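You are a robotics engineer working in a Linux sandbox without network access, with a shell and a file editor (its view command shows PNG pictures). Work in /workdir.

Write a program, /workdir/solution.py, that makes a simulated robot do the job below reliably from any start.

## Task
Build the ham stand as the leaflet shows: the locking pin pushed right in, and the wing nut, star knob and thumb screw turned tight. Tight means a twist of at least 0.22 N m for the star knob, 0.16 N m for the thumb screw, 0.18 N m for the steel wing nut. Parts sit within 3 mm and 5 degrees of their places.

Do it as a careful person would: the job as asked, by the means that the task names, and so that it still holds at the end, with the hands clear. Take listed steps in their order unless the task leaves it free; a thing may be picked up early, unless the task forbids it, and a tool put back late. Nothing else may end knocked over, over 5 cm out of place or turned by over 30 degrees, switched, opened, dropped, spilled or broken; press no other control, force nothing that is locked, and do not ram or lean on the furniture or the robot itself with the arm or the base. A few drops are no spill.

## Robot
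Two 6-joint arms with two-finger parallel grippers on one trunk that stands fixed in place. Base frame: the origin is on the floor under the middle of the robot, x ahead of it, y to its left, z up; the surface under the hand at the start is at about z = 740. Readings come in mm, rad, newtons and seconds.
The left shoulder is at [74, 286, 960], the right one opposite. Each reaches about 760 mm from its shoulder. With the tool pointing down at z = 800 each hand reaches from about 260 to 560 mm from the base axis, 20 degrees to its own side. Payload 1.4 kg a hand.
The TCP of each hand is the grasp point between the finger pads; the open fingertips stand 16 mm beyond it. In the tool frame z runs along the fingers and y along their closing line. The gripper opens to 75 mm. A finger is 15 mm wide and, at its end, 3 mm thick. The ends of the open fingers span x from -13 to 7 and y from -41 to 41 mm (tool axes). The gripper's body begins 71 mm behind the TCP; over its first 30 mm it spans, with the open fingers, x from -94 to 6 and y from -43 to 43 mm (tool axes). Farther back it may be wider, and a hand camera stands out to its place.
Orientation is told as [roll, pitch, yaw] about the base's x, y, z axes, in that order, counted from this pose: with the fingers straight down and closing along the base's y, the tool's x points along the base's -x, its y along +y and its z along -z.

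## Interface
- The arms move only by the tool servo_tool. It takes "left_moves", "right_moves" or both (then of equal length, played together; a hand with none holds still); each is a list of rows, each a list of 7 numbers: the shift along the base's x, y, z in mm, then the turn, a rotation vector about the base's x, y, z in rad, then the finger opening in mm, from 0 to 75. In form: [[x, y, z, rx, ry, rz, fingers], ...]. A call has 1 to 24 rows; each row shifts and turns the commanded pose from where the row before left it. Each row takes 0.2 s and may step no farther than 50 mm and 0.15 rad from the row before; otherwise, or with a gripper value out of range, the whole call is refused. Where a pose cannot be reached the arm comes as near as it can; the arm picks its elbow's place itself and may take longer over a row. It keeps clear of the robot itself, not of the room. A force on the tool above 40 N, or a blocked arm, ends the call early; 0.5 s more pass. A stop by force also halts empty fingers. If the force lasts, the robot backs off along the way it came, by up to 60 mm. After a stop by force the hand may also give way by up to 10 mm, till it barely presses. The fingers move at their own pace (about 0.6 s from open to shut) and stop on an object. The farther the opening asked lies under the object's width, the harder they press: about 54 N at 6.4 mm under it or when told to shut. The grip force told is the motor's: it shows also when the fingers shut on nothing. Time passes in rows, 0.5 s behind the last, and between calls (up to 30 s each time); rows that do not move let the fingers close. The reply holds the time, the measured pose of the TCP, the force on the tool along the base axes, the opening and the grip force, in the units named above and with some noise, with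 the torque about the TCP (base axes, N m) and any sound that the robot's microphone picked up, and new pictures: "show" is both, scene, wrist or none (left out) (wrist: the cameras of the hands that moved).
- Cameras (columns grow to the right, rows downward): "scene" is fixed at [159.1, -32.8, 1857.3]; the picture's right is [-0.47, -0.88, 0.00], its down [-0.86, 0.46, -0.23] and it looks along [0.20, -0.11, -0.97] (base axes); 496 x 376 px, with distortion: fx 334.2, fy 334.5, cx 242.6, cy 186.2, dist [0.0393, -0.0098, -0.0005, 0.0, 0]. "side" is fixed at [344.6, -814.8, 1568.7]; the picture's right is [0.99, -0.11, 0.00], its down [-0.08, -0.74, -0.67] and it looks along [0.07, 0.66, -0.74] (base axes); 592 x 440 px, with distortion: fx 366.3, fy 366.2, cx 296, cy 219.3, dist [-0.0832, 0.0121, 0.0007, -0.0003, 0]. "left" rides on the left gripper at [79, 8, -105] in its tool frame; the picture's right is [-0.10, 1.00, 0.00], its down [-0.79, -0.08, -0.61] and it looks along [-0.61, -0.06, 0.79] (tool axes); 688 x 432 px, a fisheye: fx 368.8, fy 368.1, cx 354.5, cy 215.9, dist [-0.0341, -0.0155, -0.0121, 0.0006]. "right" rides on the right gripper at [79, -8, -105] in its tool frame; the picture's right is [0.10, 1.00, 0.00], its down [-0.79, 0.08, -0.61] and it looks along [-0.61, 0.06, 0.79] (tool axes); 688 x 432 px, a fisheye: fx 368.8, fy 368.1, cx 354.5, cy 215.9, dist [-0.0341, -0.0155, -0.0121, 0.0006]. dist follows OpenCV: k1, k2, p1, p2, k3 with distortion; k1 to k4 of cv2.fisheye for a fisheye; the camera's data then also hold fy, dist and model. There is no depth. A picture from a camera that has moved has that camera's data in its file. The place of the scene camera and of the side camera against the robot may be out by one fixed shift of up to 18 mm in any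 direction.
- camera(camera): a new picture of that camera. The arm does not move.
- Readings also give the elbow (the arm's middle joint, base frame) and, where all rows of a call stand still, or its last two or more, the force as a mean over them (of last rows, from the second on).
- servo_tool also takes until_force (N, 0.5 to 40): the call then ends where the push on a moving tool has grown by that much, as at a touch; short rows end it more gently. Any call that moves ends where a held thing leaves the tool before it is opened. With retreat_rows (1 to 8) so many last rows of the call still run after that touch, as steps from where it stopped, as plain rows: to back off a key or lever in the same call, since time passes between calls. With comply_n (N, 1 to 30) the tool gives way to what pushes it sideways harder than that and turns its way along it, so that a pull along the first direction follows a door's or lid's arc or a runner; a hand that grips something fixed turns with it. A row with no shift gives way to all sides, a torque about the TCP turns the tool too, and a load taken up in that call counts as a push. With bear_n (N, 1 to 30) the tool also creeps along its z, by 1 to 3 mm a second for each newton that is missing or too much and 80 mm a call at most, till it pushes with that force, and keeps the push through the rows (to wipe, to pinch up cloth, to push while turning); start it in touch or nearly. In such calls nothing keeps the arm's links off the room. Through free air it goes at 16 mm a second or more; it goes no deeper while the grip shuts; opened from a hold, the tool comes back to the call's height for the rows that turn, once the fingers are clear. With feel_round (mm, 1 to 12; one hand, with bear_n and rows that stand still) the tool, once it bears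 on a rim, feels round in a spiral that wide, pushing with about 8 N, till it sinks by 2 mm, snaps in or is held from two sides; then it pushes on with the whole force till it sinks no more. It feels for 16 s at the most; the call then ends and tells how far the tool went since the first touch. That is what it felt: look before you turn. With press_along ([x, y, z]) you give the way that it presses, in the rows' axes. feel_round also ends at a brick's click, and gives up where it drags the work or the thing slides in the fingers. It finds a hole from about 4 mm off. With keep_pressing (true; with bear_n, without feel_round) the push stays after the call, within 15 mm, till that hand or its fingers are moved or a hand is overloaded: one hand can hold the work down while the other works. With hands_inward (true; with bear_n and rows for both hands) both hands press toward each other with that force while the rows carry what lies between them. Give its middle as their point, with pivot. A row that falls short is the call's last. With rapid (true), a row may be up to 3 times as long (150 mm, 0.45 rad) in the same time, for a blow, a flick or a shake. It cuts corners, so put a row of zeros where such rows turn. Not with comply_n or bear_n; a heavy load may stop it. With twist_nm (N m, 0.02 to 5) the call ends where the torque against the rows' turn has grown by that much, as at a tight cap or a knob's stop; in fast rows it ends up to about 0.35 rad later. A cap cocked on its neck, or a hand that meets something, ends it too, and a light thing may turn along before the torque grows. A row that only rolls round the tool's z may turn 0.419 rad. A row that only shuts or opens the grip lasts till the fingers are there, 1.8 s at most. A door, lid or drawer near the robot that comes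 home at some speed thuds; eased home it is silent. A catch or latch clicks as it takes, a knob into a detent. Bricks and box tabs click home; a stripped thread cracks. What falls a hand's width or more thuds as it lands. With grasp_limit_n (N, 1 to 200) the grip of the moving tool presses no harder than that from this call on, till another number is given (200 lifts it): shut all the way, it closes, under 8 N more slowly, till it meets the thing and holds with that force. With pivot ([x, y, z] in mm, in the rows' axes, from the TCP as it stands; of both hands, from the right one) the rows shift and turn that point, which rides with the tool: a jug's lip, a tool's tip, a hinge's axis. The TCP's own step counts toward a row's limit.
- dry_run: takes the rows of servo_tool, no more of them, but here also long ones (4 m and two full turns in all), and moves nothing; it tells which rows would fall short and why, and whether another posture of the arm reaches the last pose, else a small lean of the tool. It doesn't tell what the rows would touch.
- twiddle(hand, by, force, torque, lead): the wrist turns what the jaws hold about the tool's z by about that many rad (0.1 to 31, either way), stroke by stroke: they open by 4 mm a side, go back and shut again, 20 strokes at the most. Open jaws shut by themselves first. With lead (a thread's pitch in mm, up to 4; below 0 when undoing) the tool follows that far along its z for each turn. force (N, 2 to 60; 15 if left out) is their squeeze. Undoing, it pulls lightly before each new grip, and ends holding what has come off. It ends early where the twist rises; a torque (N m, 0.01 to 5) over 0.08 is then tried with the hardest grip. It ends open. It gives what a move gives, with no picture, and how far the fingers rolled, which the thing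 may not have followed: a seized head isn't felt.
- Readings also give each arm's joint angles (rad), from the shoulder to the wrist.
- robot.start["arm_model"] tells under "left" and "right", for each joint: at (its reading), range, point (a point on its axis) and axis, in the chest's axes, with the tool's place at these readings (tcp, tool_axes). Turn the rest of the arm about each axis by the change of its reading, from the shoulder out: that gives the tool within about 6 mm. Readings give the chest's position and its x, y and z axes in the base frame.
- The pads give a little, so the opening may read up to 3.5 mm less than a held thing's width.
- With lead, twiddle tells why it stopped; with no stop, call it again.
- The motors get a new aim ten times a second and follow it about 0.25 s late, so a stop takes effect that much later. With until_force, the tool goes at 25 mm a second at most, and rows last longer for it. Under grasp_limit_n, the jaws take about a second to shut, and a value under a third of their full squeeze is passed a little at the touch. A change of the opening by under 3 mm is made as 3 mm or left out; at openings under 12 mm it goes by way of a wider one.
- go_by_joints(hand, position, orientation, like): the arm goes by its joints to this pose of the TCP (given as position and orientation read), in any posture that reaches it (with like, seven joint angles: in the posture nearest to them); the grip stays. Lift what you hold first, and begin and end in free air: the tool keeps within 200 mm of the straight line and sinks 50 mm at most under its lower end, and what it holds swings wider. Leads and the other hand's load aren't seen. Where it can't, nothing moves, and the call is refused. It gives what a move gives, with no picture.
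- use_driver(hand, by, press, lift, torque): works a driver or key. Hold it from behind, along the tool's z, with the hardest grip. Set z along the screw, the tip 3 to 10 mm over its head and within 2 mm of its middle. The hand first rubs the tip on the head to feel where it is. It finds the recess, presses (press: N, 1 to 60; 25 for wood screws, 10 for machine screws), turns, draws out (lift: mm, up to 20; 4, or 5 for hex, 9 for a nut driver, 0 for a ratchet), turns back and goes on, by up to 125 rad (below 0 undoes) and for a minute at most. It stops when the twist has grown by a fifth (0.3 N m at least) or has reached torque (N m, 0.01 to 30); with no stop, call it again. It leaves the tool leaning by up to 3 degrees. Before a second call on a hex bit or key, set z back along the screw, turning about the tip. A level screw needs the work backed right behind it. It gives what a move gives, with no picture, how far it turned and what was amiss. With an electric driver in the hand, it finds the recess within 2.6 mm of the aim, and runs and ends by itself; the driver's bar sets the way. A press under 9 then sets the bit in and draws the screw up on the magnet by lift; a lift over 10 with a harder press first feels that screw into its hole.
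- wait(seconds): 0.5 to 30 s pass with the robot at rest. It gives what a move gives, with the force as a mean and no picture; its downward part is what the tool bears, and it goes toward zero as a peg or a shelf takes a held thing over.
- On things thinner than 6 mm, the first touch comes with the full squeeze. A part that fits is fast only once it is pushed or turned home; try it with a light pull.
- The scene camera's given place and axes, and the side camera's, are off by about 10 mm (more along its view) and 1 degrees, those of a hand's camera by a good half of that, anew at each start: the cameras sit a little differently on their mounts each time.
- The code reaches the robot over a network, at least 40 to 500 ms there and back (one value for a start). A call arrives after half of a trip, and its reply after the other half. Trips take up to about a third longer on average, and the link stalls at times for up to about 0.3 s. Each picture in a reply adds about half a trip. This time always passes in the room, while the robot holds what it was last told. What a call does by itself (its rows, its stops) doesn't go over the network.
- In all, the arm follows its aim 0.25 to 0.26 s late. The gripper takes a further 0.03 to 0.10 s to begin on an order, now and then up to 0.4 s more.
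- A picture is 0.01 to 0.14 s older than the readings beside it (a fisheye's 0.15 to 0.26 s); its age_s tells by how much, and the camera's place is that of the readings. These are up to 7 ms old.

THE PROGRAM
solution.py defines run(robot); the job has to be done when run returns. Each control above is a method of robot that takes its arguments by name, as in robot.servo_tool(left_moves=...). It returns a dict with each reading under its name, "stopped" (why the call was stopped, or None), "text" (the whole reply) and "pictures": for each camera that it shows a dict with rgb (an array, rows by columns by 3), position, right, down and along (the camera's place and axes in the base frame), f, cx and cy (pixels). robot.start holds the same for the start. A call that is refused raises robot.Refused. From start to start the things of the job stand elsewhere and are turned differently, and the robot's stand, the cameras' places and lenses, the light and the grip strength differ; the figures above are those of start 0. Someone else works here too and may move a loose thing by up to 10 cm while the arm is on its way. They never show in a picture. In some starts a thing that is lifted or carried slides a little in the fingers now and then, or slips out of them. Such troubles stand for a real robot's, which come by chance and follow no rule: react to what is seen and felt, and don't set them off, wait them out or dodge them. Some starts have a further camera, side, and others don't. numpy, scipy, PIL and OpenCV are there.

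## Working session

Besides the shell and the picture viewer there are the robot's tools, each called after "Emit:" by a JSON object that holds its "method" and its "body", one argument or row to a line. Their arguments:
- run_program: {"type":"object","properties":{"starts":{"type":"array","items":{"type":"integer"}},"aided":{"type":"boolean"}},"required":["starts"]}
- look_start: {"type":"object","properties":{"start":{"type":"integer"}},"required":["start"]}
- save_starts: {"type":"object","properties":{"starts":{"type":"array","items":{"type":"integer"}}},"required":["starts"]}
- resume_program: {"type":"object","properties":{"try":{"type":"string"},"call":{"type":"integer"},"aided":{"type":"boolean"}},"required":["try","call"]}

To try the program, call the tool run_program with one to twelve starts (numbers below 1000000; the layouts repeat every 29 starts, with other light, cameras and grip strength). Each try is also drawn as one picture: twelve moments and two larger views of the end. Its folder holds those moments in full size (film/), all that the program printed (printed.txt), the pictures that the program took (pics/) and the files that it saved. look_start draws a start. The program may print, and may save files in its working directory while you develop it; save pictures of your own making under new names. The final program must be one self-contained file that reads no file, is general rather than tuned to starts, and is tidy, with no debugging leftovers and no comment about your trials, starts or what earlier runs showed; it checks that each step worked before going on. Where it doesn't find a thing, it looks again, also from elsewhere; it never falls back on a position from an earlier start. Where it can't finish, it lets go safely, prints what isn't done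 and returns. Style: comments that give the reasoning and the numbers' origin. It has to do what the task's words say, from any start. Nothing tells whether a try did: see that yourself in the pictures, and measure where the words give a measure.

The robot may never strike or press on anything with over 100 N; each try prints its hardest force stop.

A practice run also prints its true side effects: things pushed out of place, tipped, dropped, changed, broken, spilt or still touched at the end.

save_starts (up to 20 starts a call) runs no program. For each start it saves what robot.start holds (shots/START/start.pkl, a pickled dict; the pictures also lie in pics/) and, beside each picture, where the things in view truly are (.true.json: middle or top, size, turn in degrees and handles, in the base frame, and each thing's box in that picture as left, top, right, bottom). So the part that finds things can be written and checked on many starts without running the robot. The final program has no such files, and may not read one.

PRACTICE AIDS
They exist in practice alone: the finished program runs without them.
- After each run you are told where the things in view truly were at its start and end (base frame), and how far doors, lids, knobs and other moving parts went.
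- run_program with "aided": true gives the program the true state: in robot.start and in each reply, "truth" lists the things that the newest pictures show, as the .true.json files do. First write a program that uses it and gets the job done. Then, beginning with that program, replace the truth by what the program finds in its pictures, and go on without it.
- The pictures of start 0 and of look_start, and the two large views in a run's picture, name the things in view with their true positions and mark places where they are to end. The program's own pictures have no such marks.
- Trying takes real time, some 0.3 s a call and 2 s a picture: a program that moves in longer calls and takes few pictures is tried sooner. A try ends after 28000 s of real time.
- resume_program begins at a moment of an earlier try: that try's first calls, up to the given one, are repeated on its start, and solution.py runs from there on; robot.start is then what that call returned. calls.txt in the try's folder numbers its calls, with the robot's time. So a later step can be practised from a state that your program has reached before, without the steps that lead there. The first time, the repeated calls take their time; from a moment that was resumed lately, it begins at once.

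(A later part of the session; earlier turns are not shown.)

Emit:
{"method": "run_program", "body": {
  "starts": [8]
}}

```text
start 8: the program ran to its end; ended at 20 s after 21 calls; force stops 0; side effects: none; picture: runs/003_start8/film.png
truly, at the start (base frame, mm): stand board middle [367.0, -169.0, 772.0], turned -91.0 degrees; spiked rest middle [293.0, 285.0, 765.0], turned 73.0 degrees; upright middle [620.0, 256.0, 832.0], turned -26.0 degrees; locking pin middle [231.0, -319.0, 751.0], turned -24.0 degrees; wooden arm middle [560.0, -487.0, 750.0], turned 170.0 degrees; hoof ring middle [461.0, 240.0, 818.0], turned -83.0 degrees; steel wing nut middle [310.0, 79.0, 747.0], turned -19.0 degrees; star knob middle [296.0, -451.0, 751.0], turned 2.0 degrees; thumb screw middle [567.0, 116.0, 748.0], turned -101.0 degrees; leaflet middle [607.0, -201.0, 873.0], turned -90.0 degrees; pine holder middle [460.0, 245.0, 762.0], turned -83.0 degrees
truly, at the end (base frame, mm): stand board middle [367.0, -169.0, 772.0], turned -91.0 degrees; spiked rest middle [293.0, 285.0, 765.0], turned 73.0 degrees; upright middle [620.0, 256.0, 832.0], turned -26.0 degrees; locking pin middle [231.0, -319.0, 751.0], turned -24.0 degrees; wooden arm middle [560.0, -487.0, 750.0], turned 170.0 degrees; hoof ring middle [461.0, 240.0, 818.0], turned -83.0 degrees; steel wing nut middle [310.0, 79.0, 747.0], turned -19.0 degrees; star knob middle [296.0, -451.0, 751.0], turned 2.0 degrees; thumb screw middle [567.0, 116.0, 748.0], turned -101.0 degrees; leaflet middle [607.0, -201.0, 873.0], turned -90.0 degrees; pine holder middle [460.0, 245.0, 762.0], turned -83.0 degrees
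/workdir/runs/003_start8 3.13.15 (main, Aug  5 2026, 12:25:43) [GCC 15.3.0] ['Refused', 'start']
left [300, 350, 1000] None [301.0, 348.7, 1001.5] [0.01, -0.019, 0.04] [-2.5, 0.0, -1.5]
clock: 2.3
left_position: [301.0, 348.7, 1001.5]
left_orientation: [0.01, -0.019, 0.04]
left_ft_force: [-2.5, 0.0, -1.5]
left_torque: [0.0, -0.08, 0.03]
left_opening: 75.0
left_gripper_force: 0.0
left_joint angles: [-0.171, 0.049, 0.0, 1.688, 1.386, 1.58, -0.131]
left_elbow: [92.9, 305.9, 1223.9]
right_position: [340.2, -200.3, 966.5]
right_orientation: [0.009, -0.003, 0.005]
right_ft_force: [-0.6, -0.5, -0.7]
right_torque: [0.01, -0.02, 0.02]
right_opening: 75.0
right_gripper_force: 0.1
right_joint angles: [0.295, 0.251, 0.0, 1.593, 1.292, 1.564, 0.29]
right_elbow: [141.8, -274.9, 1216.1]
left joints allow a turn about the tool's z of: [1.92, -2.269]
chest position: [0.1, 0.1, 959.9]
chest axes: [[1.0, 0.0, 0.0], [0.0, 1.0, -0.0001], [0.0, 0.0001, 1.0]]
right [470, -200, 985] None [459.4, -197.4, 976.5] [0.01, -0.627, -0.002] [3.9, 0.5, 0.7]
right [530, -100, 985] None [531.6, -98.1, 990.4] [0.028, -0.729, 0.01] [-3.3, -0.9, -2.3]
right [530, -200, 985] None [530.4, -200.2, 980.2] [-0.016, -0.679, -0.025] [3.8, 0.8, 1.6]
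right [530, -300, 985] None [530.6, -298.8, 978.5] [-0.009, -0.676, -0.03] [3.3, 0.3, 0.5]
right [510, -100, 925] None [499.8, -104.5, 924.0] [-0.007, -0.67, 0.038] [-3.4, -1.3, -0.7]
right [510, -200, 925] None [509.7, -202.3, 919.8] [-0.016, -0.679, -0.024] [2.9, -0.3, 1.4]
right [510, -300, 925] None [508.3, -301.4, 918.1] [-0.007, -0.676, -0.031] [3.0, -0.9, -1.2]
right [490, -100, 875] None [482.0, -101.5, 874.8] [0.0, -0.684, 0.035] [-2.7, -0.6, 0.0]
right [490, -200, 875] None [488.5, -202.4, 870.0] [-0.016, -0.677, -0.024] [2.4, 1.2, 0.4]
right [490, -300, 875] None [488.7, -300.6, 867.5] [-0.007, -0.674, -0.031] [2.5, -0.3, -0.9]
taken
```

```bash
cd /workdir; ls -R runs/003_start8; cat runs/003_start8/calls.txt | head; python3 -c "
from PIL import Image
import glob
fs=sorted(glob.glob('runs/003_start8/pics/*right.png'))[-9:]
ims=[Image.open(f).rotate(180) for f in fs]
W,H=ims[0].size
o=Image.new('RGB',(W*3,H*3))
for i,m in enumerate(ims): o.paste(m,(i%3*W,i//3*H))
o.save('v/a.png')
"
```

```text
runs/003_start8:
calls.txt
film
film.png
pics
printed.txt
solution.py

runs/003_start8/film:
00_0s.png
01_0s.png
02_6s.png
03_6s.png
04_6s.png
05_11s.png
06_11s.png
07_16s.png
08_16s.png
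09_16s.png
10_20s.png
11_20s.png

runs/003_start8/pics:
000_left.json
000_left.png
000_right.json
000_right.png
000_scene.json
000_scene.png
000_side.json
000_side.png
003_right.json
003_right.png
006_right.json
006_right.png
008_right.json
008_right.png
010_right.json
010_right.png
013_right.json
013_right.png
015_right.json
015_right.png
017_right.json
017_right.png
020_right.json
020_right.png
022_right.json
022_right.png
024_right.json
024_right.png
1 2.3 s servo_tool
2 4.0 s servo_tool
3 4.2 s camera
4 5.6 s servo_tool
5 5.8 s camera
6 7.1 s servo_tool
7 7.3 s camera
8 8.7 s servo_tool
9 8.9 s camera
10 10.9 s servo_tool
```

View /workdir/v/a.png

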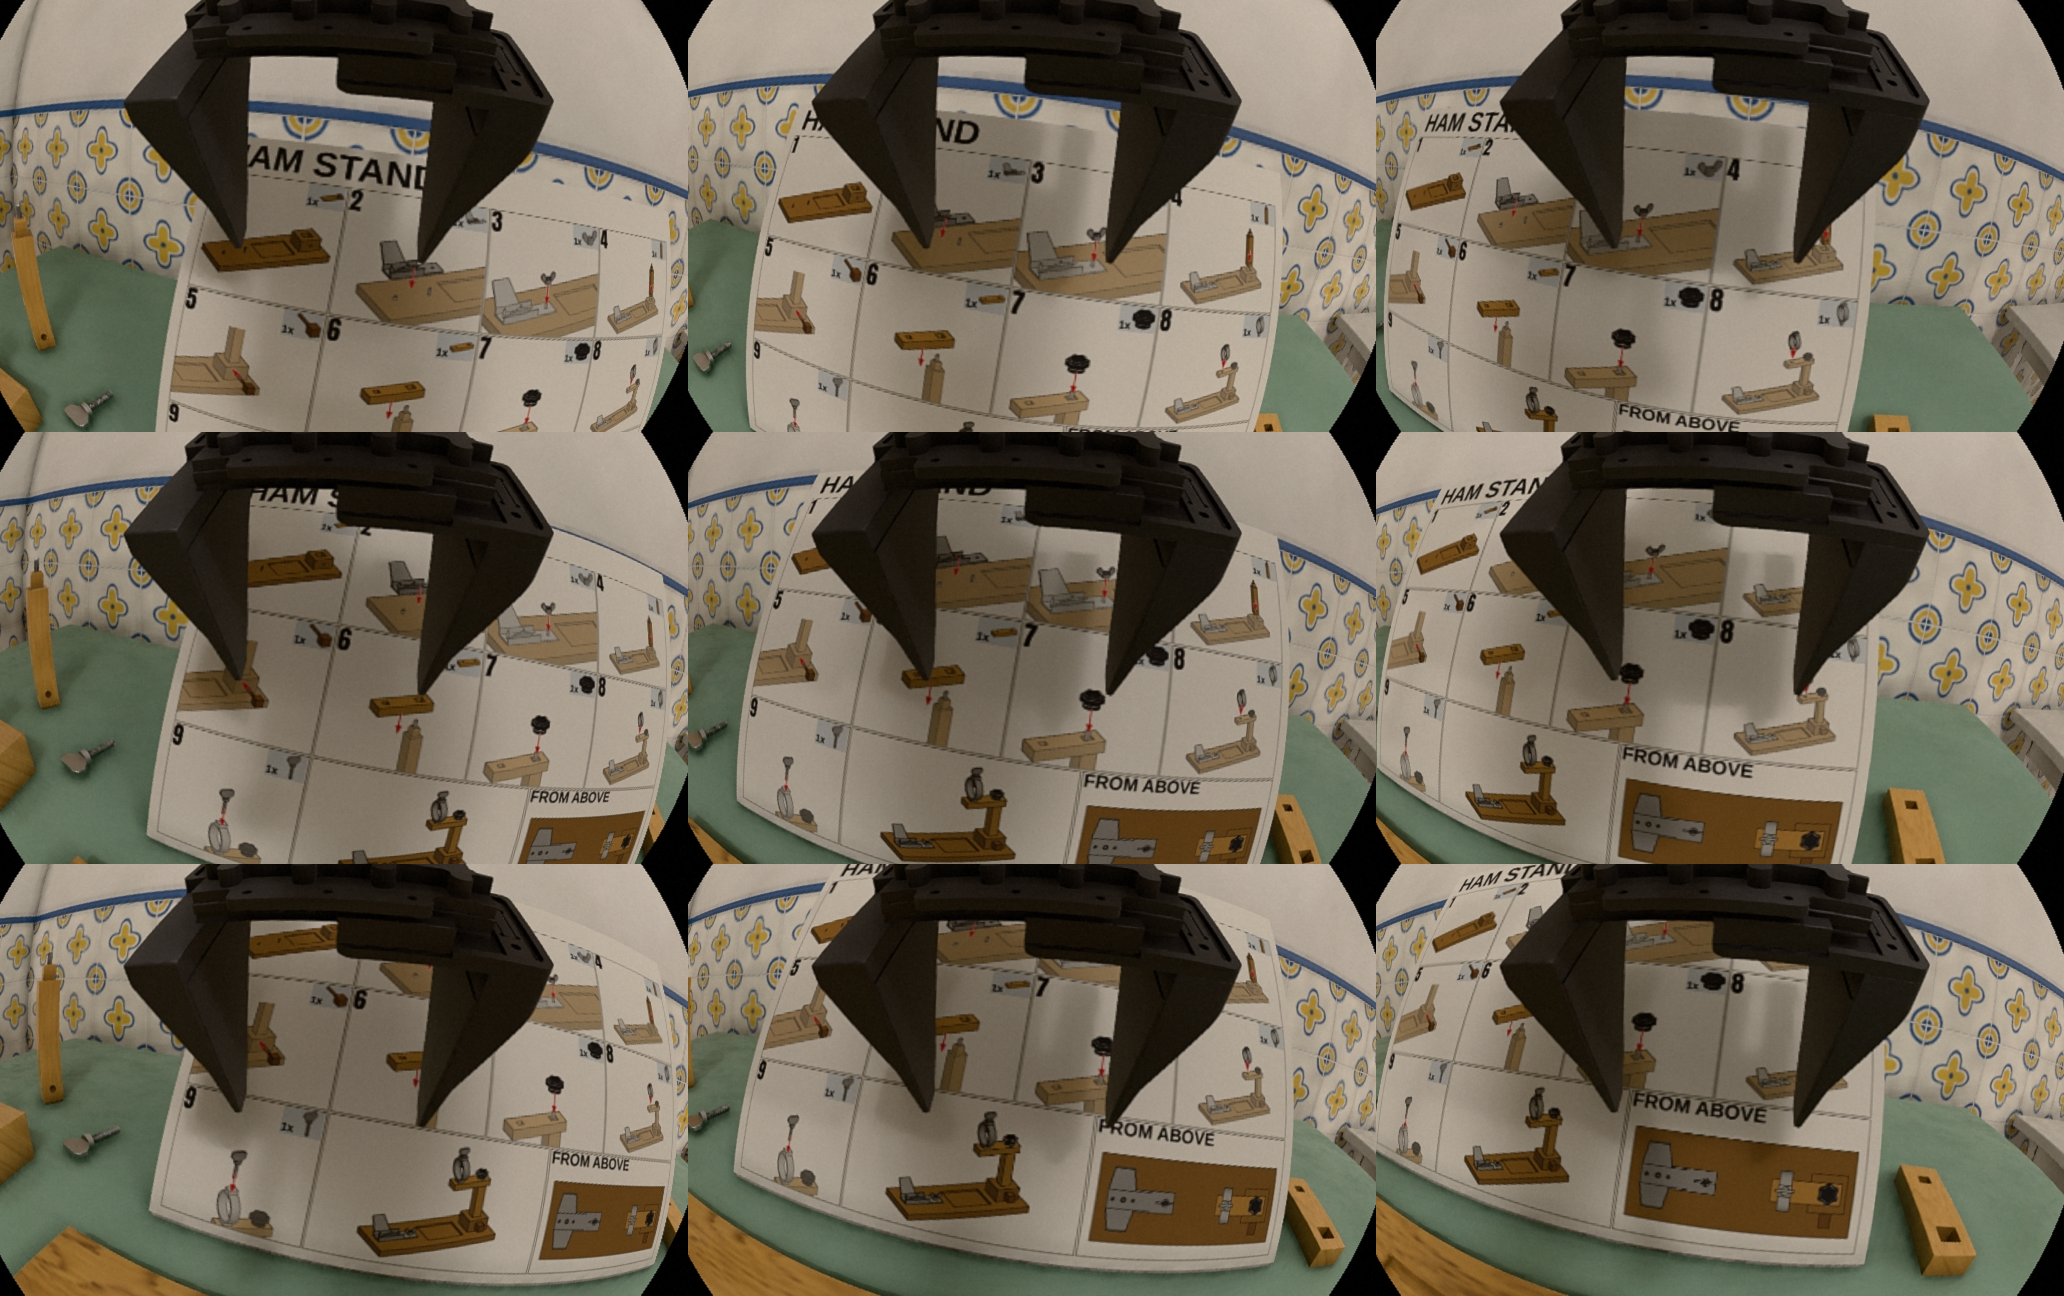

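```bash
cd /workdir; python3 -c "
from PIL import Image
import glob
fs=sorted(glob.glob('runs/003_start8/pics/*right.png'))[-9:]
ims=[Image.open(f).rotate(180) for f in fs]
crops=[(0,(340,200,490,330)),(0,(470,210,620,340)),(1,(470,190,620,320)),(0,(160,290,310,420)),(4,(190,200,340,330)),(5,(160,200,310,330)),(5,(340,210,490,340)),(6,(160,260,310,390)),(7,(190,240,340,370)),(8,(245,250,395,380)),(8,(345,250,495,380)),(0,(190,190,340,320))]
o=Image.new('RGB',(500*4,433*3))
for i,(k,b) in enumerate(crops): o.paste(ims[k].crop(b).resize((500,433),Image.LANCZOS).point(lambda v:min(255,int(v*1.4))),(i%4*500,i//4*433))
o.save('v/a.png')
"
```

```text
(no output)
```

View /workdir/v/a.png

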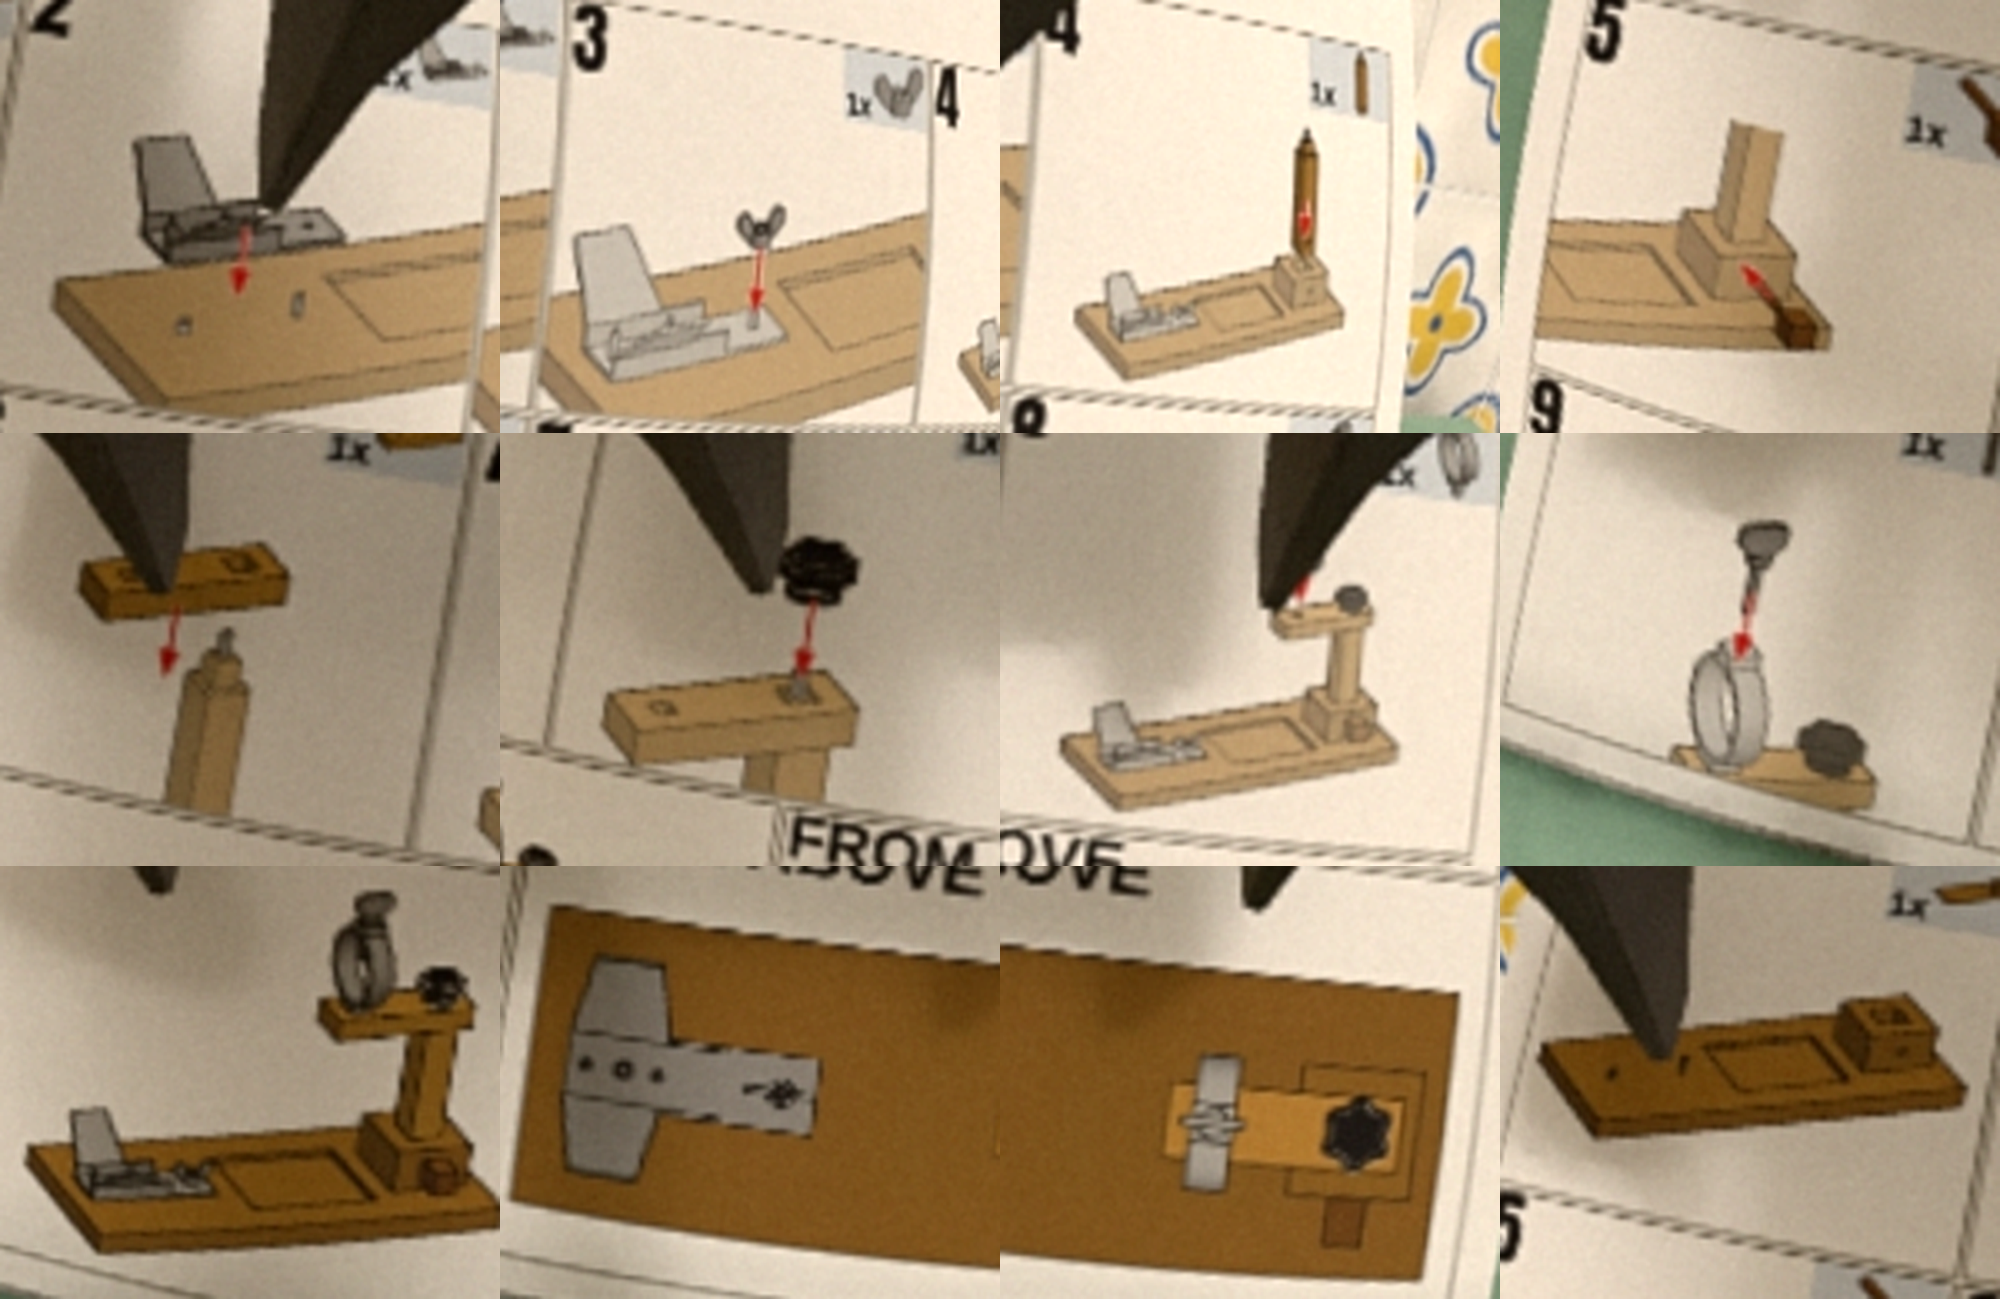

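View /workdir/runs/003_start8/film.png

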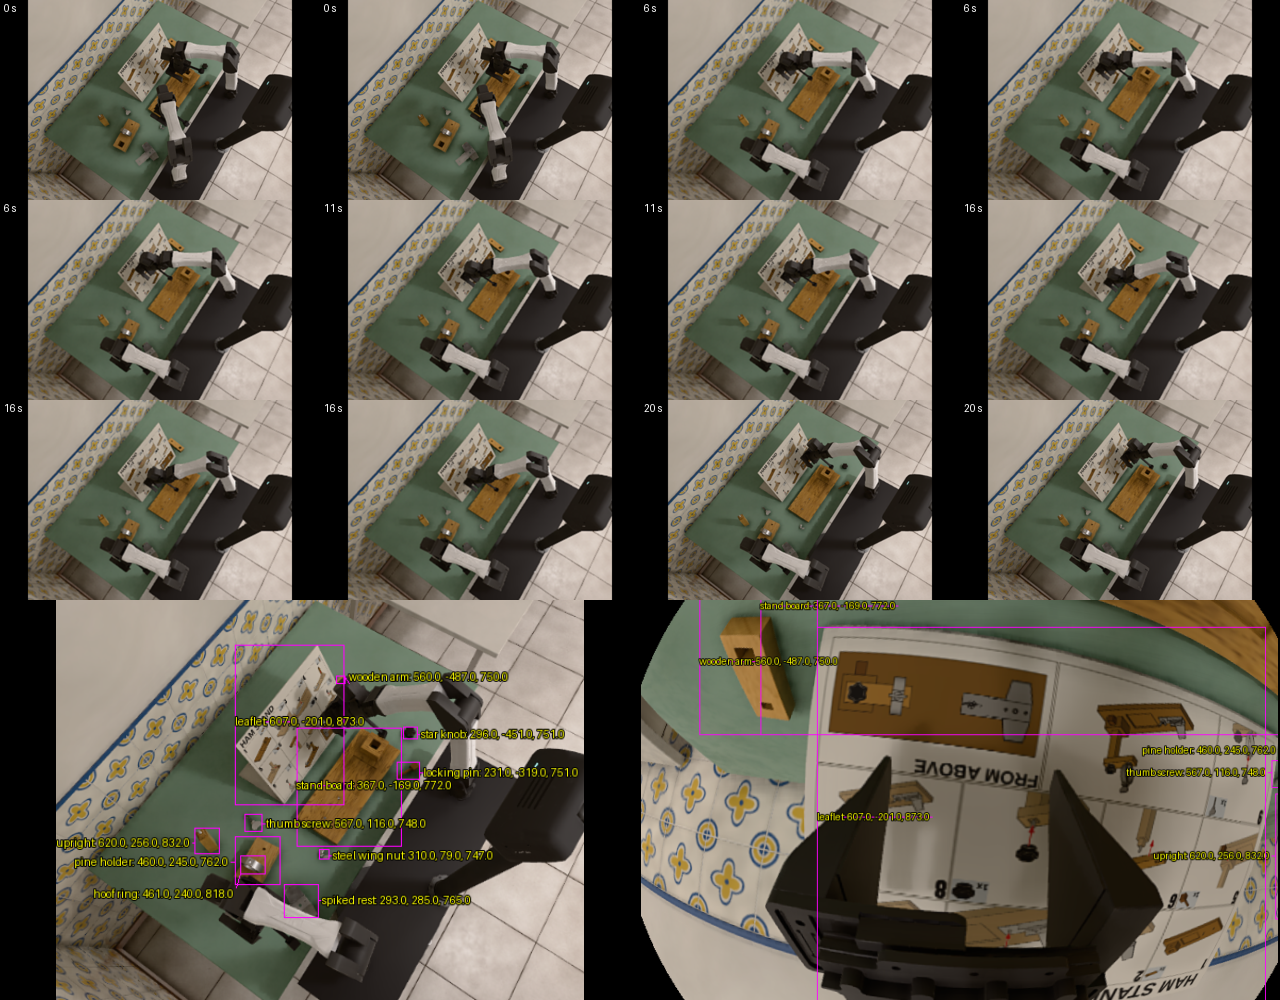

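Emit:
{"method": "look_start", "body": {
  "start": 7
}}

```text
clock: 0.0
left_position: [274.2, 444.2, 965.7]
left_orientation: [0.004, 0.024, 0.007]
left_ft_force: [0.4, 0.3, 0.2]
left_torque: [-0.03, 0.0, 0.02]
left_opening: 75.0
left_gripper_force: 0.1
left_joint angles: [-0.503, 0.11, 0.0, 1.772, 1.279, 1.585, -0.496]
left_elbow: [103.0, 324.0, 1222.0]
right_position: [283.9, -174.1, 997.7]
right_orientation: [0.01, 0.004, 0.004]
right_ft_force: [-0.2, -0.6, 0.2]
right_torque: [0.01, -0.03, 0.01]
right_opening: 75.0
right_gripper_force: 0.1
right_joint angles: [0.433, 0.091, 0.0, 1.66, 1.389, 1.559, 0.429]
right_elbow: [100.1, -281.1, 1223.1]
chest position: [0.2, 0.1, 960.0]
chest axes: [[1.0, -0.0002, 0.0], [0.0002, 1.0, 0.0], [0.0, 0.0, 1.0]]
pictures: runs/004_start7/pics/000_scene.png, runs/004_start7/pics/000_right.png, runs/004_start7/pics/000_left.png, runs/004_start7/pics/000_side.png
```

```bash
cd /workdir; cat > solution.py <<'EOF'
import numpy as np, time, os, sys
def run(robot):
    st = robot.start
    print(st.keys())
    print(st['truth'])
    r = robot.camera(camera='left')
    print(r.keys()); print(r['truth'])
    r = robot.wait(seconds=0.5)
    print(r.keys()); print(r.get('truth'))
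    r = robot.dry_run(left_moves=[[100,0,-100,0,0,0,75],[300,0,0,0,0,0,75],[-300,0,0,0,0,2.5,75]])
    print(r)
    try:
        import importlib
        for m in ('numba','skimage','sklearn','torch','matplotlib','mujoco'):
            print(m, importlib.util.find_spec(m) is not None)
    except Exception as e: print(e)
    import cv2; print(cv2.__version__, np.__version__)
    print(os.listdir('.'))
EOF
```

```text
(no output)
```

Emit:
{"method": "run_program", "body": {
  "starts": [0],
  "aided": true
}}

```text
start 0: the program ran to its end; ended at 1 s after 3 calls; force stops 0; side effects: none; picture: runs/005_start0/film.png
truly, at the start (base frame, mm): stand board middle [494.0, -150.0, 772.0], turned -87.0 degrees; spiked rest middle [343.0, 300.0, 765.0], turned 115.0 degrees; upright middle [658.0, 245.0, 832.0], turned 55.0 degrees; locking pin middle [327.0, -160.0, 751.0], turned 20.0 degrees; wooden arm middle [400.0, -533.0, 750.0], turned 31.0 degrees; hoof ring middle [535.0, 210.0, 818.0], turned -90.0 degrees; steel wing nut middle [277.0, 39.0, 747.0], turned -40.0 degrees; star knob middle [300.0, -295.0, 751.0], turned -97.0 degrees; thumb screw middle [579.0, 156.0, 779.0], turned 29.0 degrees; pine holder middle [535.0, 215.0, 762.0], turned -90.0 degrees
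truly, at the end (base frame, mm): stand board middle [494.0, -150.0, 772.0], turned -87.0 degrees; spiked rest middle [343.0, 300.0, 765.0], turned 115.0 degrees; upright middle [658.0, 245.0, 832.0], turned 55.0 degrees; locking pin middle [327.0, -160.0, 751.0], turned 20.0 degrees; wooden arm middle [400.0, -533.0, 750.0], turned 31.0 degrees; hoof ring middle [535.0, 210.0, 818.0], turned -90.0 degrees; steel wing nut middle [277.0, 39.0, 747.0], turned -40.0 degrees; star knob middle [300.0, -295.0, 751.0], turned -97.0 degrees; thumb screw middle [579.0, 156.0, 779.0], turned 29.0 degrees; pine holder middle [535.0, 215.0, 762.0], turned -90.0 degrees
g nut', 'centre': [277.0, 39.0, 747.0], 'size': [36.0, 14.0, 21.0], 'yaw': -40.0, 'tilt': 90, 'foot_top_z': [740.0, 754.0]}, {'name': 'star knob', 'centre': [300.0, -295.0, 751.0], 'size': [40.0, 35.0, 23.0], 'yaw': -97.0, 'tilt': 0, 'foot_top_z': [740.0, 763.0]}, {'name': 'thumb screw', 'centre': [579.0, 156.0, 779.0], 'size': [34.0, 16.0, 65.0], 'yaw': 29.0, 'tilt': 0, 'foot_top_z': [747.0, 812.0]}, {'name': 'pine holder', 'centre': [535.0, 215.0, 762.0], 'size': [190.0, 80.0, 45.0], 'yaw': -90.0, 'tilt': 0, 'foot_top_z': [740.0, 785.0]}]
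{'stopped': None, 'text': 'left hand would fall short: row 2, 3 (row 2: joint 4 at its end (1 is at the shoulder); short by 201.0 mm and 0.0 rad; no clear posture reaches the last pose from here)', 'left hand would fall short': 'row 2, 3 (row 2: joint 4 at its end (1 is at the shoulder); short by 201.0 mm and 0.0 rad; no clear posture reaches the last pose from here)', 'truth': [{'name': 'stand board', 'centre': [494.0, -150.0, 772.0], 'size': [400.0, 160.0, 64.0], 'yaw': -87.0, 'tilt': 0, 'foot_top_z': [740.0, 804.0]}, {'name': 'spiked rest', 'centre': [343.0, 300.0, 765.0], 'size': [130.0, 116.0, 50.0], 'yaw': 115.0, 'tilt': 0, 'foot_top_z': [740.0, 790.0]}, {'name': 'upright', 'centre': [658.0, 245.0, 832.0], 'size': [30.0, 30.0, 185.0], 'yaw': 55.0, 'tilt': 0, 'foot_top_z': [740.0, 925.0]}, {'name': 'locking pin', 'centre': [327.0, -160.0, 751.0], 'size': [22.0, 86.0, 22.0], 'yaw': 20.0, 'tilt': 0, 'foot_top_z': [740.0, 762.0]}, {'name': 'wooden arm', 'centre': [400.0, -533.0, 750.0], 'size': [130.0, 40.0, 20.0], 'yaw': 31.0, 'tilt': 0, 'foot_top_z': [740.0, 760.0]}, {'name': 'hoof ring', 'centre': [535.0, 210.0, 818.0], 'size': [22.0, 71.0, 105.0], 'yaw': -90.0, 'tilt': 0, 'foot_top_z': [766.0, 871.0]}, {'name': 'steel wing nut', 'centre': [277.0, 39.0, 747.0], 'size': [36.0, 14.0, 21.0], 'yaw': -40.0, 'tilt': 90, 'foot_top_z': [740.0, 754.0]}, {'name': 'star knob', 'centre': [300.0, -295.0, 751.0], 'size': [40.0, 35.0, 23.0], 'yaw': -97.0, 'tilt': 0, 'foot_top_z': [740.0, 763.0]}, {'name': 'thumb screw', 'centre': [579.0, 156.0, 779.0], 'size': [34.0, 16.0, 65.0], 'yaw': 29.0, 'tilt': 0, 'foot_top_z': [747.0, 812.0]}, {'name': 'pine holder', 'centre': [535.0, 215.0, 762.0], 'size': [190.0, 80.0, 45.0], 'yaw': -90.0, 'tilt': 0, 'foot_top_z': [740.0, 785.0]}], 'pictures':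 {}}
numba False
skimage False
sklearn False
torch False
matplotlib False
mujoco True
4.12.0 2.3.5
['.link', 'solution.py', 'printed.txt', 'pics']
```

```bash
cd /workdir; python3 -c "
from PIL import Image
ims=[Image.open(f'runs/004_start7/pics/000_{c}.png') for c in ('scene','right','left','side')]
o=Image.new('RGB',(688*2,440*2))
for i,m in enumerate(ims): o.paste(m,(i%2*688,i//2*440))
o.save('v/a.png')
"; head -c 1500 runs/005_start0/printed.txt
```

```text
dict_keys(['stopped', 'text', 'clock', 'left_position', 'left_orientation', 'left_ft_force', 'left_torque', 'left_opening', 'left_gripper_force', 'left_joint angles', 'left_elbow', 'right_position', 'right_orientation', 'right_ft_force', 'right_torque', 'right_opening', 'right_gripper_force', 'right_joint angles', 'right_elbow', 'chest position', 'chest axes', 'truth', 'pictures', 'arm_model'])
[{'name': 'stand board', 'centre': [494.0, -150.0, 772.0], 'size': [400.0, 160.0, 64.0], 'yaw': -87.0, 'tilt': 0, 'foot_top_z': [740.0, 804.0]}, {'name': 'spiked rest', 'centre': [343.0, 300.0, 765.0], 'size': [130.0, 116.0, 50.0], 'yaw': 115.0, 'tilt': 0, 'foot_top_z': [740.0, 790.0]}, {'name': 'upright', 'centre': [658.0, 245.0, 832.0], 'size': [30.0, 30.0, 185.0], 'yaw': 55.0, 'tilt': 0, 'foot_top_z': [740.0, 925.0]}, {'name': 'locking pin', 'centre': [327.0, -160.0, 751.0], 'size': [22.0, 86.0, 22.0], 'yaw': 20.0, 'tilt': 0, 'foot_top_z': [740.0, 762.0]}, {'name': 'wooden arm', 'centre': [400.0, -533.0, 750.0], 'size': [130.0, 40.0, 20.0], 'yaw': 31.0, 'tilt': 0, 'foot_top_z': [740.0, 760.0]}, {'name': 'hoof ring', 'centre': [535.0, 210.0, 818.0], 'size': [22.0, 71.0, 105.0], 'yaw': -90.0, 'tilt': 0, 'foot_top_z': [766.0, 871.0]}, {'name': 'steel wing nut', 'centre': [277.0, 39.0, 747.0], 'size': [36.0, 14.0, 21.0], 'yaw':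 -40.0, 'tilt': 90, 'foot_top_z': [740.0, 754.0]}, {'name': 'star knob', 'centre': [300.0, -295.0, 751.0], 'size': [40.0, 35.0, 23.0], 'yaw': -97.0, 'tilt': 0, 'f
```

View /workdir/v/a.png

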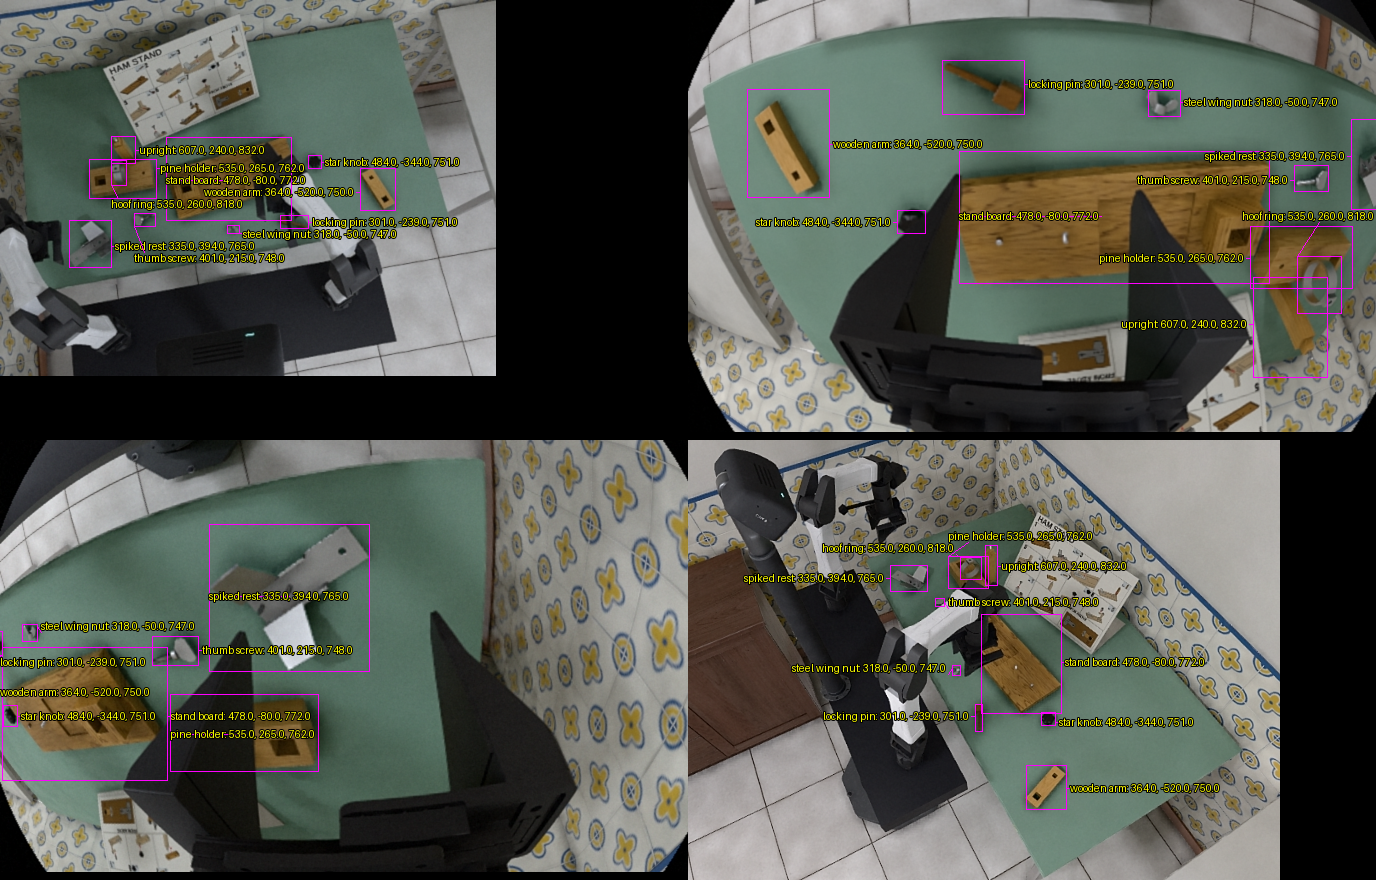

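```bash
cd /workdir; mkdir -p dev; cat > dev/k0.py <<'EOF'
import pickle, numpy as np
from scipy.spatial.transform import Rotation as Rot
np.set_printoptions(precision=4,suppress=True,linewidth=150)
for s in (0,1,5,35):
  d=pickle.load(open(f'/workdir/shots/{s}/start.pkl','rb'))
  for h in ('left','right'):
    m=d['arm_model'][h]
    idx=[0,1,3,4,5,6]
    P=np.array(m['point'])[idx];A=np.array(m['axis'])[idx];q=np.array(m['at'])[idx]
    A/=np.linalg.norm(A,axis=1)[:,None]
    tcp=np.array(m['tcp']);T=np.array(m['tool_axes']).T
    q0=np.array([0,0,np.pi/2,np.pi/2,np.pi/2,0])
    for j in range(6):
        R=Rot.from_rotvec(A[j]*(q0[j]-q[j])).as_matrix()
        P[j+1:]=(P[j+1:]-P[j])@R.T+P[j];A[j+1:]=A[j+1:]@R.T;tcp=R@(tcp-P[j])+P[j];T=R@T
    print(s,h,np.round(P,1).tolist(),np.round(A,3).tolist(),tcp,np.round(T,3).tolist())
    print({k:d['pictures'][h][k] for k in ('f','fy','cx','cy','dist')}, d['pictures'][h]['rgb'].shape)
EOF
python3 dev/k0.py; python3 -c "
import pickle,numpy as np
from scipy.spatial.transform import Rotation as Rot
np.set_printoptions(precision=3,suppress=True,linewidth=200)
for s in range(12):
  d=pickle.load(open(f'/workdir/shots/{s}/start.pkl','rb'))
  for h in ('left','right'):
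    p=d['pictures'][h]; R=Rot.from_euler('xyz',d[h+'_orientation']).as_matrix()@np.diag([-1,1,-1])
    print(s,h,R.T@(p['position']-d[h+'_position']),R.T@p['right'],R.T@p['along'],p['f'],p['rgb'].shape,d['pictures']['scene']['rgb'].shape,d['pictures']['scene']['f'])
"
```

```text
0 left [[60.0, 300.0, -40.9], [80.0, 299.9, 0.0], [80.0, 300.0, 264.0], [325.1, 300.0, 324.0], [364.6, 300.0, 250.0], [325.0, 300.0, 214.7]] [[0.0, 0.0, -1.0], [0.0, 1.0, 0.0], [0.0, 1.0, 0.0], [0.0, 1.0, 0.0], [1.0, -0.0, -0.0], [0.0, 0.0, 1.0]] [280.9789 299.9302  83.6611] [[-1.0, 0.0, -0.0], [0.0, 1.0, -0.0], [0.0, -0.0, -1.0]]
{'f': 368.8, 'fy': 368.1, 'cx': 354.5, 'cy': 215.9, 'dist': array([-0.0341, -0.0155, -0.0121,  0.0006])} (432, 688, 3)
0 right [[60.0, -300.0, -40.9], [80.0, -300.0, -0.0], [80.0, -300.0, 264.0], [325.0, -300.0, 324.0], [364.5, -300.0, 250.0], [325.0, -300.0, 214.7]] [[0.0, 0.0, 1.0], [0.0, 1.0, 0.0], [0.0, 1.0, -0.0], [0.0, 1.0, -0.0], [-1.0, 0.0, 0.0], [0.0, -0.0, -1.0]] [ 281.0553 -300.0082   83.6766] [[-1.0, -0.0, 0.0], [-0.0, 1.0, -0.0], [0.0, -0.0, -1.0]]
{'f': 368.8, 'fy': 368.1, 'cx': 354.5, 'cy': 215.9, 'dist': array([-0.0341, -0.0155, -0.0121,  0.0006])} (432, 688, 3)
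1 left [[60.0, 300.0, -40.9], [80.0, 300.0, 0.0], [80.0, 300.0, 264.0], [325.0, 300.1, 324.0], [364.5, 300.0, 250.0], [325.0, 300.0, 214.7]] [[0.0, 0.0, -1.0], [-0.0, 1.0, 0.0], [-0.0, 1.0, -0.0], [-0.0, 1.0, -0.0], [1.0, 0.0, -0.0], [0.0, 0.0, 1.0]] [280.9917 299.9918  83.6881] [[-1.0, -0.0, -0.0], [-0.0, 1.0, -0.0], [0.0, 0.0, -1.0]]
{'f': 368.8, 'fy': 368.1, 'cx': 354.5, 'cy': 215.9, 'dist': array([-0.0341, -0.0155, -0.0121,  0.0006])} (432, 688, 3)
1 right [[60.0, -300.0, -40.9], [80.0, -300.0, 0.0], [80.0, -299.9, 264.0], [325.0, -300.0, 324.0], [364.5, -300.0, 250.0], [325.0, -300.0, 214.7]] [[0.0, 0.0, 1.0], [-0.0, 1.0, 0.0], [-0.0, 1.0, 0.0], [-0.0, 1.0, -0.0], [-1.0, -0.0, -0.0], [0.0, 0.0, -1.0]] [ 281.0115 -300.0226   83.6752] [[-1.0, 0.0, 0.0], [-0.0, 1.0, 0.0], [-0.0, 0.0, -1.0]]
{'f': 368.8, 'fy': 368.1, 'cx': 354.5, 'cy': 215.9, 'dist': array([-0.0341, -0.0155, -0.0121,  0.0006])} (432, 688, 3)
5 left [[60.0, 300.0, -40.9], [80.0, 300.0, 0.0], [80.0, 300.0, 264.0], [325.0, 300.0, 324.0], [364.5, 300.0, 250.0], [325.1, 300.0, 214.7]] [[0.0, 0.0, -1.0], [0.0, 1.0, 0.0], [0.0, 1.0, -0.0], [0.0, 1.0, -0.0], [1.0, -0.0, 0.0], [-0.0, 0.0, 1.0]] [281.0359 299.9419  83.7167] [[-1.0, -0.0, 0.0], [0.0, 1.0, -0.0], [-0.0, 0.0, -1.0]]
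{'f': 368.8, 'fy': 368.1, 'cx': 354.5, 'cy': 215.9, 'dist': array([-0.0341, -0.0155, -0.0121,  0.0006])} (432, 688, 3)
5 right [[60.0, -300.0, -40.9], [80.0, -299.9, -0.0], [80.0, -300.0, 264.0], [325.0, -300.0, 324.0], [364.5, -300.1, 250.0], [325.0, -300.0, 214.7]] [[0.0, 0.0, 1.0], [0.0, 1.0, 0.0], [0.0, 1.0, -0.0], [0.0, 1.0, -0.0], [-1.0, 0.0, 0.0], [-0.0, 0.0, -1.0]] [ 280.9926 -299.9993   83.7162] [[-1.0, 0.0, -0.0], [0.0, 1.0, 0.0], [0.0, 0.0, -1.0]]
{'f': 368.8, 'fy': 368.1, 'cx': 354.5, 'cy': 215.9, 'dist': array([-0.0341, -0.0155, -0.0121,  0.0006])} (432, 688, 3)
35 left [[60.0, 300.0, -40.9], [80.0, 299.9, 0.0], [80.0, 300.0, 264.0], [325.1, 300.0, 324.0], [364.5, 300.0, 250.0], [325.0, 300.0, 214.7]] [[0.0, 0.0, -1.0], [-0.0, 1.0, 0.0], [-0.0, 1.0, -0.0], [-0.0, 1.0, -0.0], [1.0, 0.0, -0.0], [0.0, 0.0, 1.0]] [280.9502 300.0242  83.6977] [[-1.0, -0.0, -0.0], [-0.0, 1.0, -0.0], [0.0, -0.0, -1.0]]
{'f': 368.8, 'fy': 368.1, 'cx': 354.5, 'cy': 215.9, 'dist': array([-0.0341, -0.0155, -0.0121,  0.0006])} (432, 688, 3)
35 right [[60.0, -300.0, -40.9], [80.0, -300.0, 0.0], [79.9, -300.0, 264.0], [325.0, -299.9, 324.0], [364.5, -300.0, 250.0], [325.0, -300.0, 214.7]] [[0.0, 0.0, 1.0], [-0.0, 1.0, 0.0], [-0.0, 1.0, -0.0], [-0.0, 1.0, -0.0], [-1.0, -0.0, 0.0], [-0.0, -0.0, -1.0]] [ 280.9903 -299.9544   83.7469] [[-1.0, -0.0, -0.0], [-0.0, 1.0, -0.0], [0.0, -0.0, -1.0]]
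{'f': 368.8, 'fy': 368.1, 'cx': 354.5, 'cy': 215.9, 'dist': array([-0.0341, -0.0155, -0.0121,  0.0006])} (432, 688, 3)
0 left [  78.298    8.162 -105.506] [-0.101  0.995 -0.001] [-0.609 -0.061  0.791] 368.8 (432, 688, 3) (376, 496, 3) 334.2
0 right [  78.638   -7.749 -104.467] [0.095 0.996 0.002] [-0.61   0.057  0.79 ] 368.8 (432, 688, 3) (376, 496, 3) 334.2
1 left [  79.462    7.675 -105.138] [-0.096  0.995 -0.001] [-0.609 -0.058  0.791] 368.8 (432, 688, 3) (376, 496, 3) 506.3
1 right [  79.624   -7.808 -104.536] [ 0.1    0.995 -0.001] [-0.609  0.062  0.791] 368.8 (432, 688, 3) (376, 496, 3) 506.3
2 left [  78.489    7.25  -105.495] [-0.096  0.995  0.002] [-0.609 -0.06   0.791] 368.8 (432, 688, 3) (376, 496, 3) 418.4
2 right [  79.287   -8.643 -104.598] [0.099 0.995 0.001] [-0.609  0.06   0.791] 368.8 (432, 688, 3) (376, 496, 3) 418.4
3 left [  79.925    8.264 -104.946] [-0.099  0.995 -0.   ] [-0.61  -0.061  0.79 ] 368.8 (432, 688, 3) (376, 496, 3) 380.6
3 right [  79.457   -7.396 -104.606] [ 0.098  0.995 -0.   ] [-0.61  0.06  0.79] 368.8 (432, 688, 3) (376, 496, 3) 380.6
4 left [  79.845    8.053 -105.528] [-0.099  0.995  0.   ] [-0.609 -0.061  0.791] 368.8 (432, 688, 3) (376, 496, 3) 285.0
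4 right [  79.076   -7.045 -104.376] [ 0.097  0.995 -0.001] [-0.608  0.06   0.791] 368.8 (432, 688, 3) (376, 496, 3) 285.0
5 left [  78.366    7.907 -104.956] [-0.096  0.995 -0.   ] [-0.611 -0.059  0.79 ] 368.8 (432, 688, 3) (376, 496, 3) 506.3
5 right [  78.375   -8.497 -104.631] [ 0.099  0.995 -0.001] [-0.609  0.061  0.791] 368.8 (432, 688, 3) (376, 496, 3) 506.3
6 left [  78.897    8.166 -105.315] [-0.097  0.995 -0.001] [-0.609 -0.058  0.791] 368.8 (432, 688, 3) (376, 496, 3) 497.6
6 right [  78.603   -7.764 -104.444] [ 0.098  0.995 -0.001] [-0.609  0.061  0.791] 368.8 (432, 688, 3) (376, 496, 3) 497.6
7 left [  79.885    8.261 -104.781] [-0.1    0.995  0.001] [-0.61  -0.062  0.79 ] 368.8 (432, 688, 3) (376, 496, 3) 485.7
7 right [  78.949   -7.148 -103.862] [ 0.095  0.995 -0.001] [-0.61   0.059  0.79 ] 368.8 (432, 688, 3) (376, 496, 3) 485.7
8 left [  78.641    7.542 -105.051] [-0.097  0.995  0.   ] [-0.611 -0.06   0.79 ] 368.8 (432, 688, 3) (376, 496, 3) 421.7
8 right [  79.034   -8.461 -104.718] [ 0.099  0.995 -0.   ] [-0.61  0.06  0.79] 368.8 (432, 688, 3) (376, 496, 3) 421.7
9 left [  79.532    7.767 -105.181] [-0.096  0.995 -0.001] [-0.61  -0.058  0.79 ] 368.8 (432, 688, 3) (376, 496, 3) 388.4
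9 right [  79.489   -7.435 -104.374] [ 0.1    0.995 -0.001] [-0.609  0.062  0.791] 368.8 (432, 688, 3) (376, 496, 3) 388.4
10 left [  79.005    7.437 -105.188] [-0.098  0.995  0.   ] [-0.61  -0.061  0.79 ] 368.8 (432, 688, 3) (376, 496, 3) 279.5
10 right [  79.117   -8.441 -105.065] [0.098 0.995 0.001] [-0.608  0.059  0.791] 368.8 (432, 688, 3) (376, 496, 3) 279.5
11 left [  78.658    7.929 -105.003] [-0.097  0.995  0.   ] [-0.608 -0.059  0.792] 368.8 (432, 688, 3) (376, 496, 3) 390.7
11 right [  79.127   -7.78  -104.596] [0.098 0.995 0.   ] [-0.608  0.06   0.791] 368.8 (432, 688, 3) (376, 496, 3) 390.7
```

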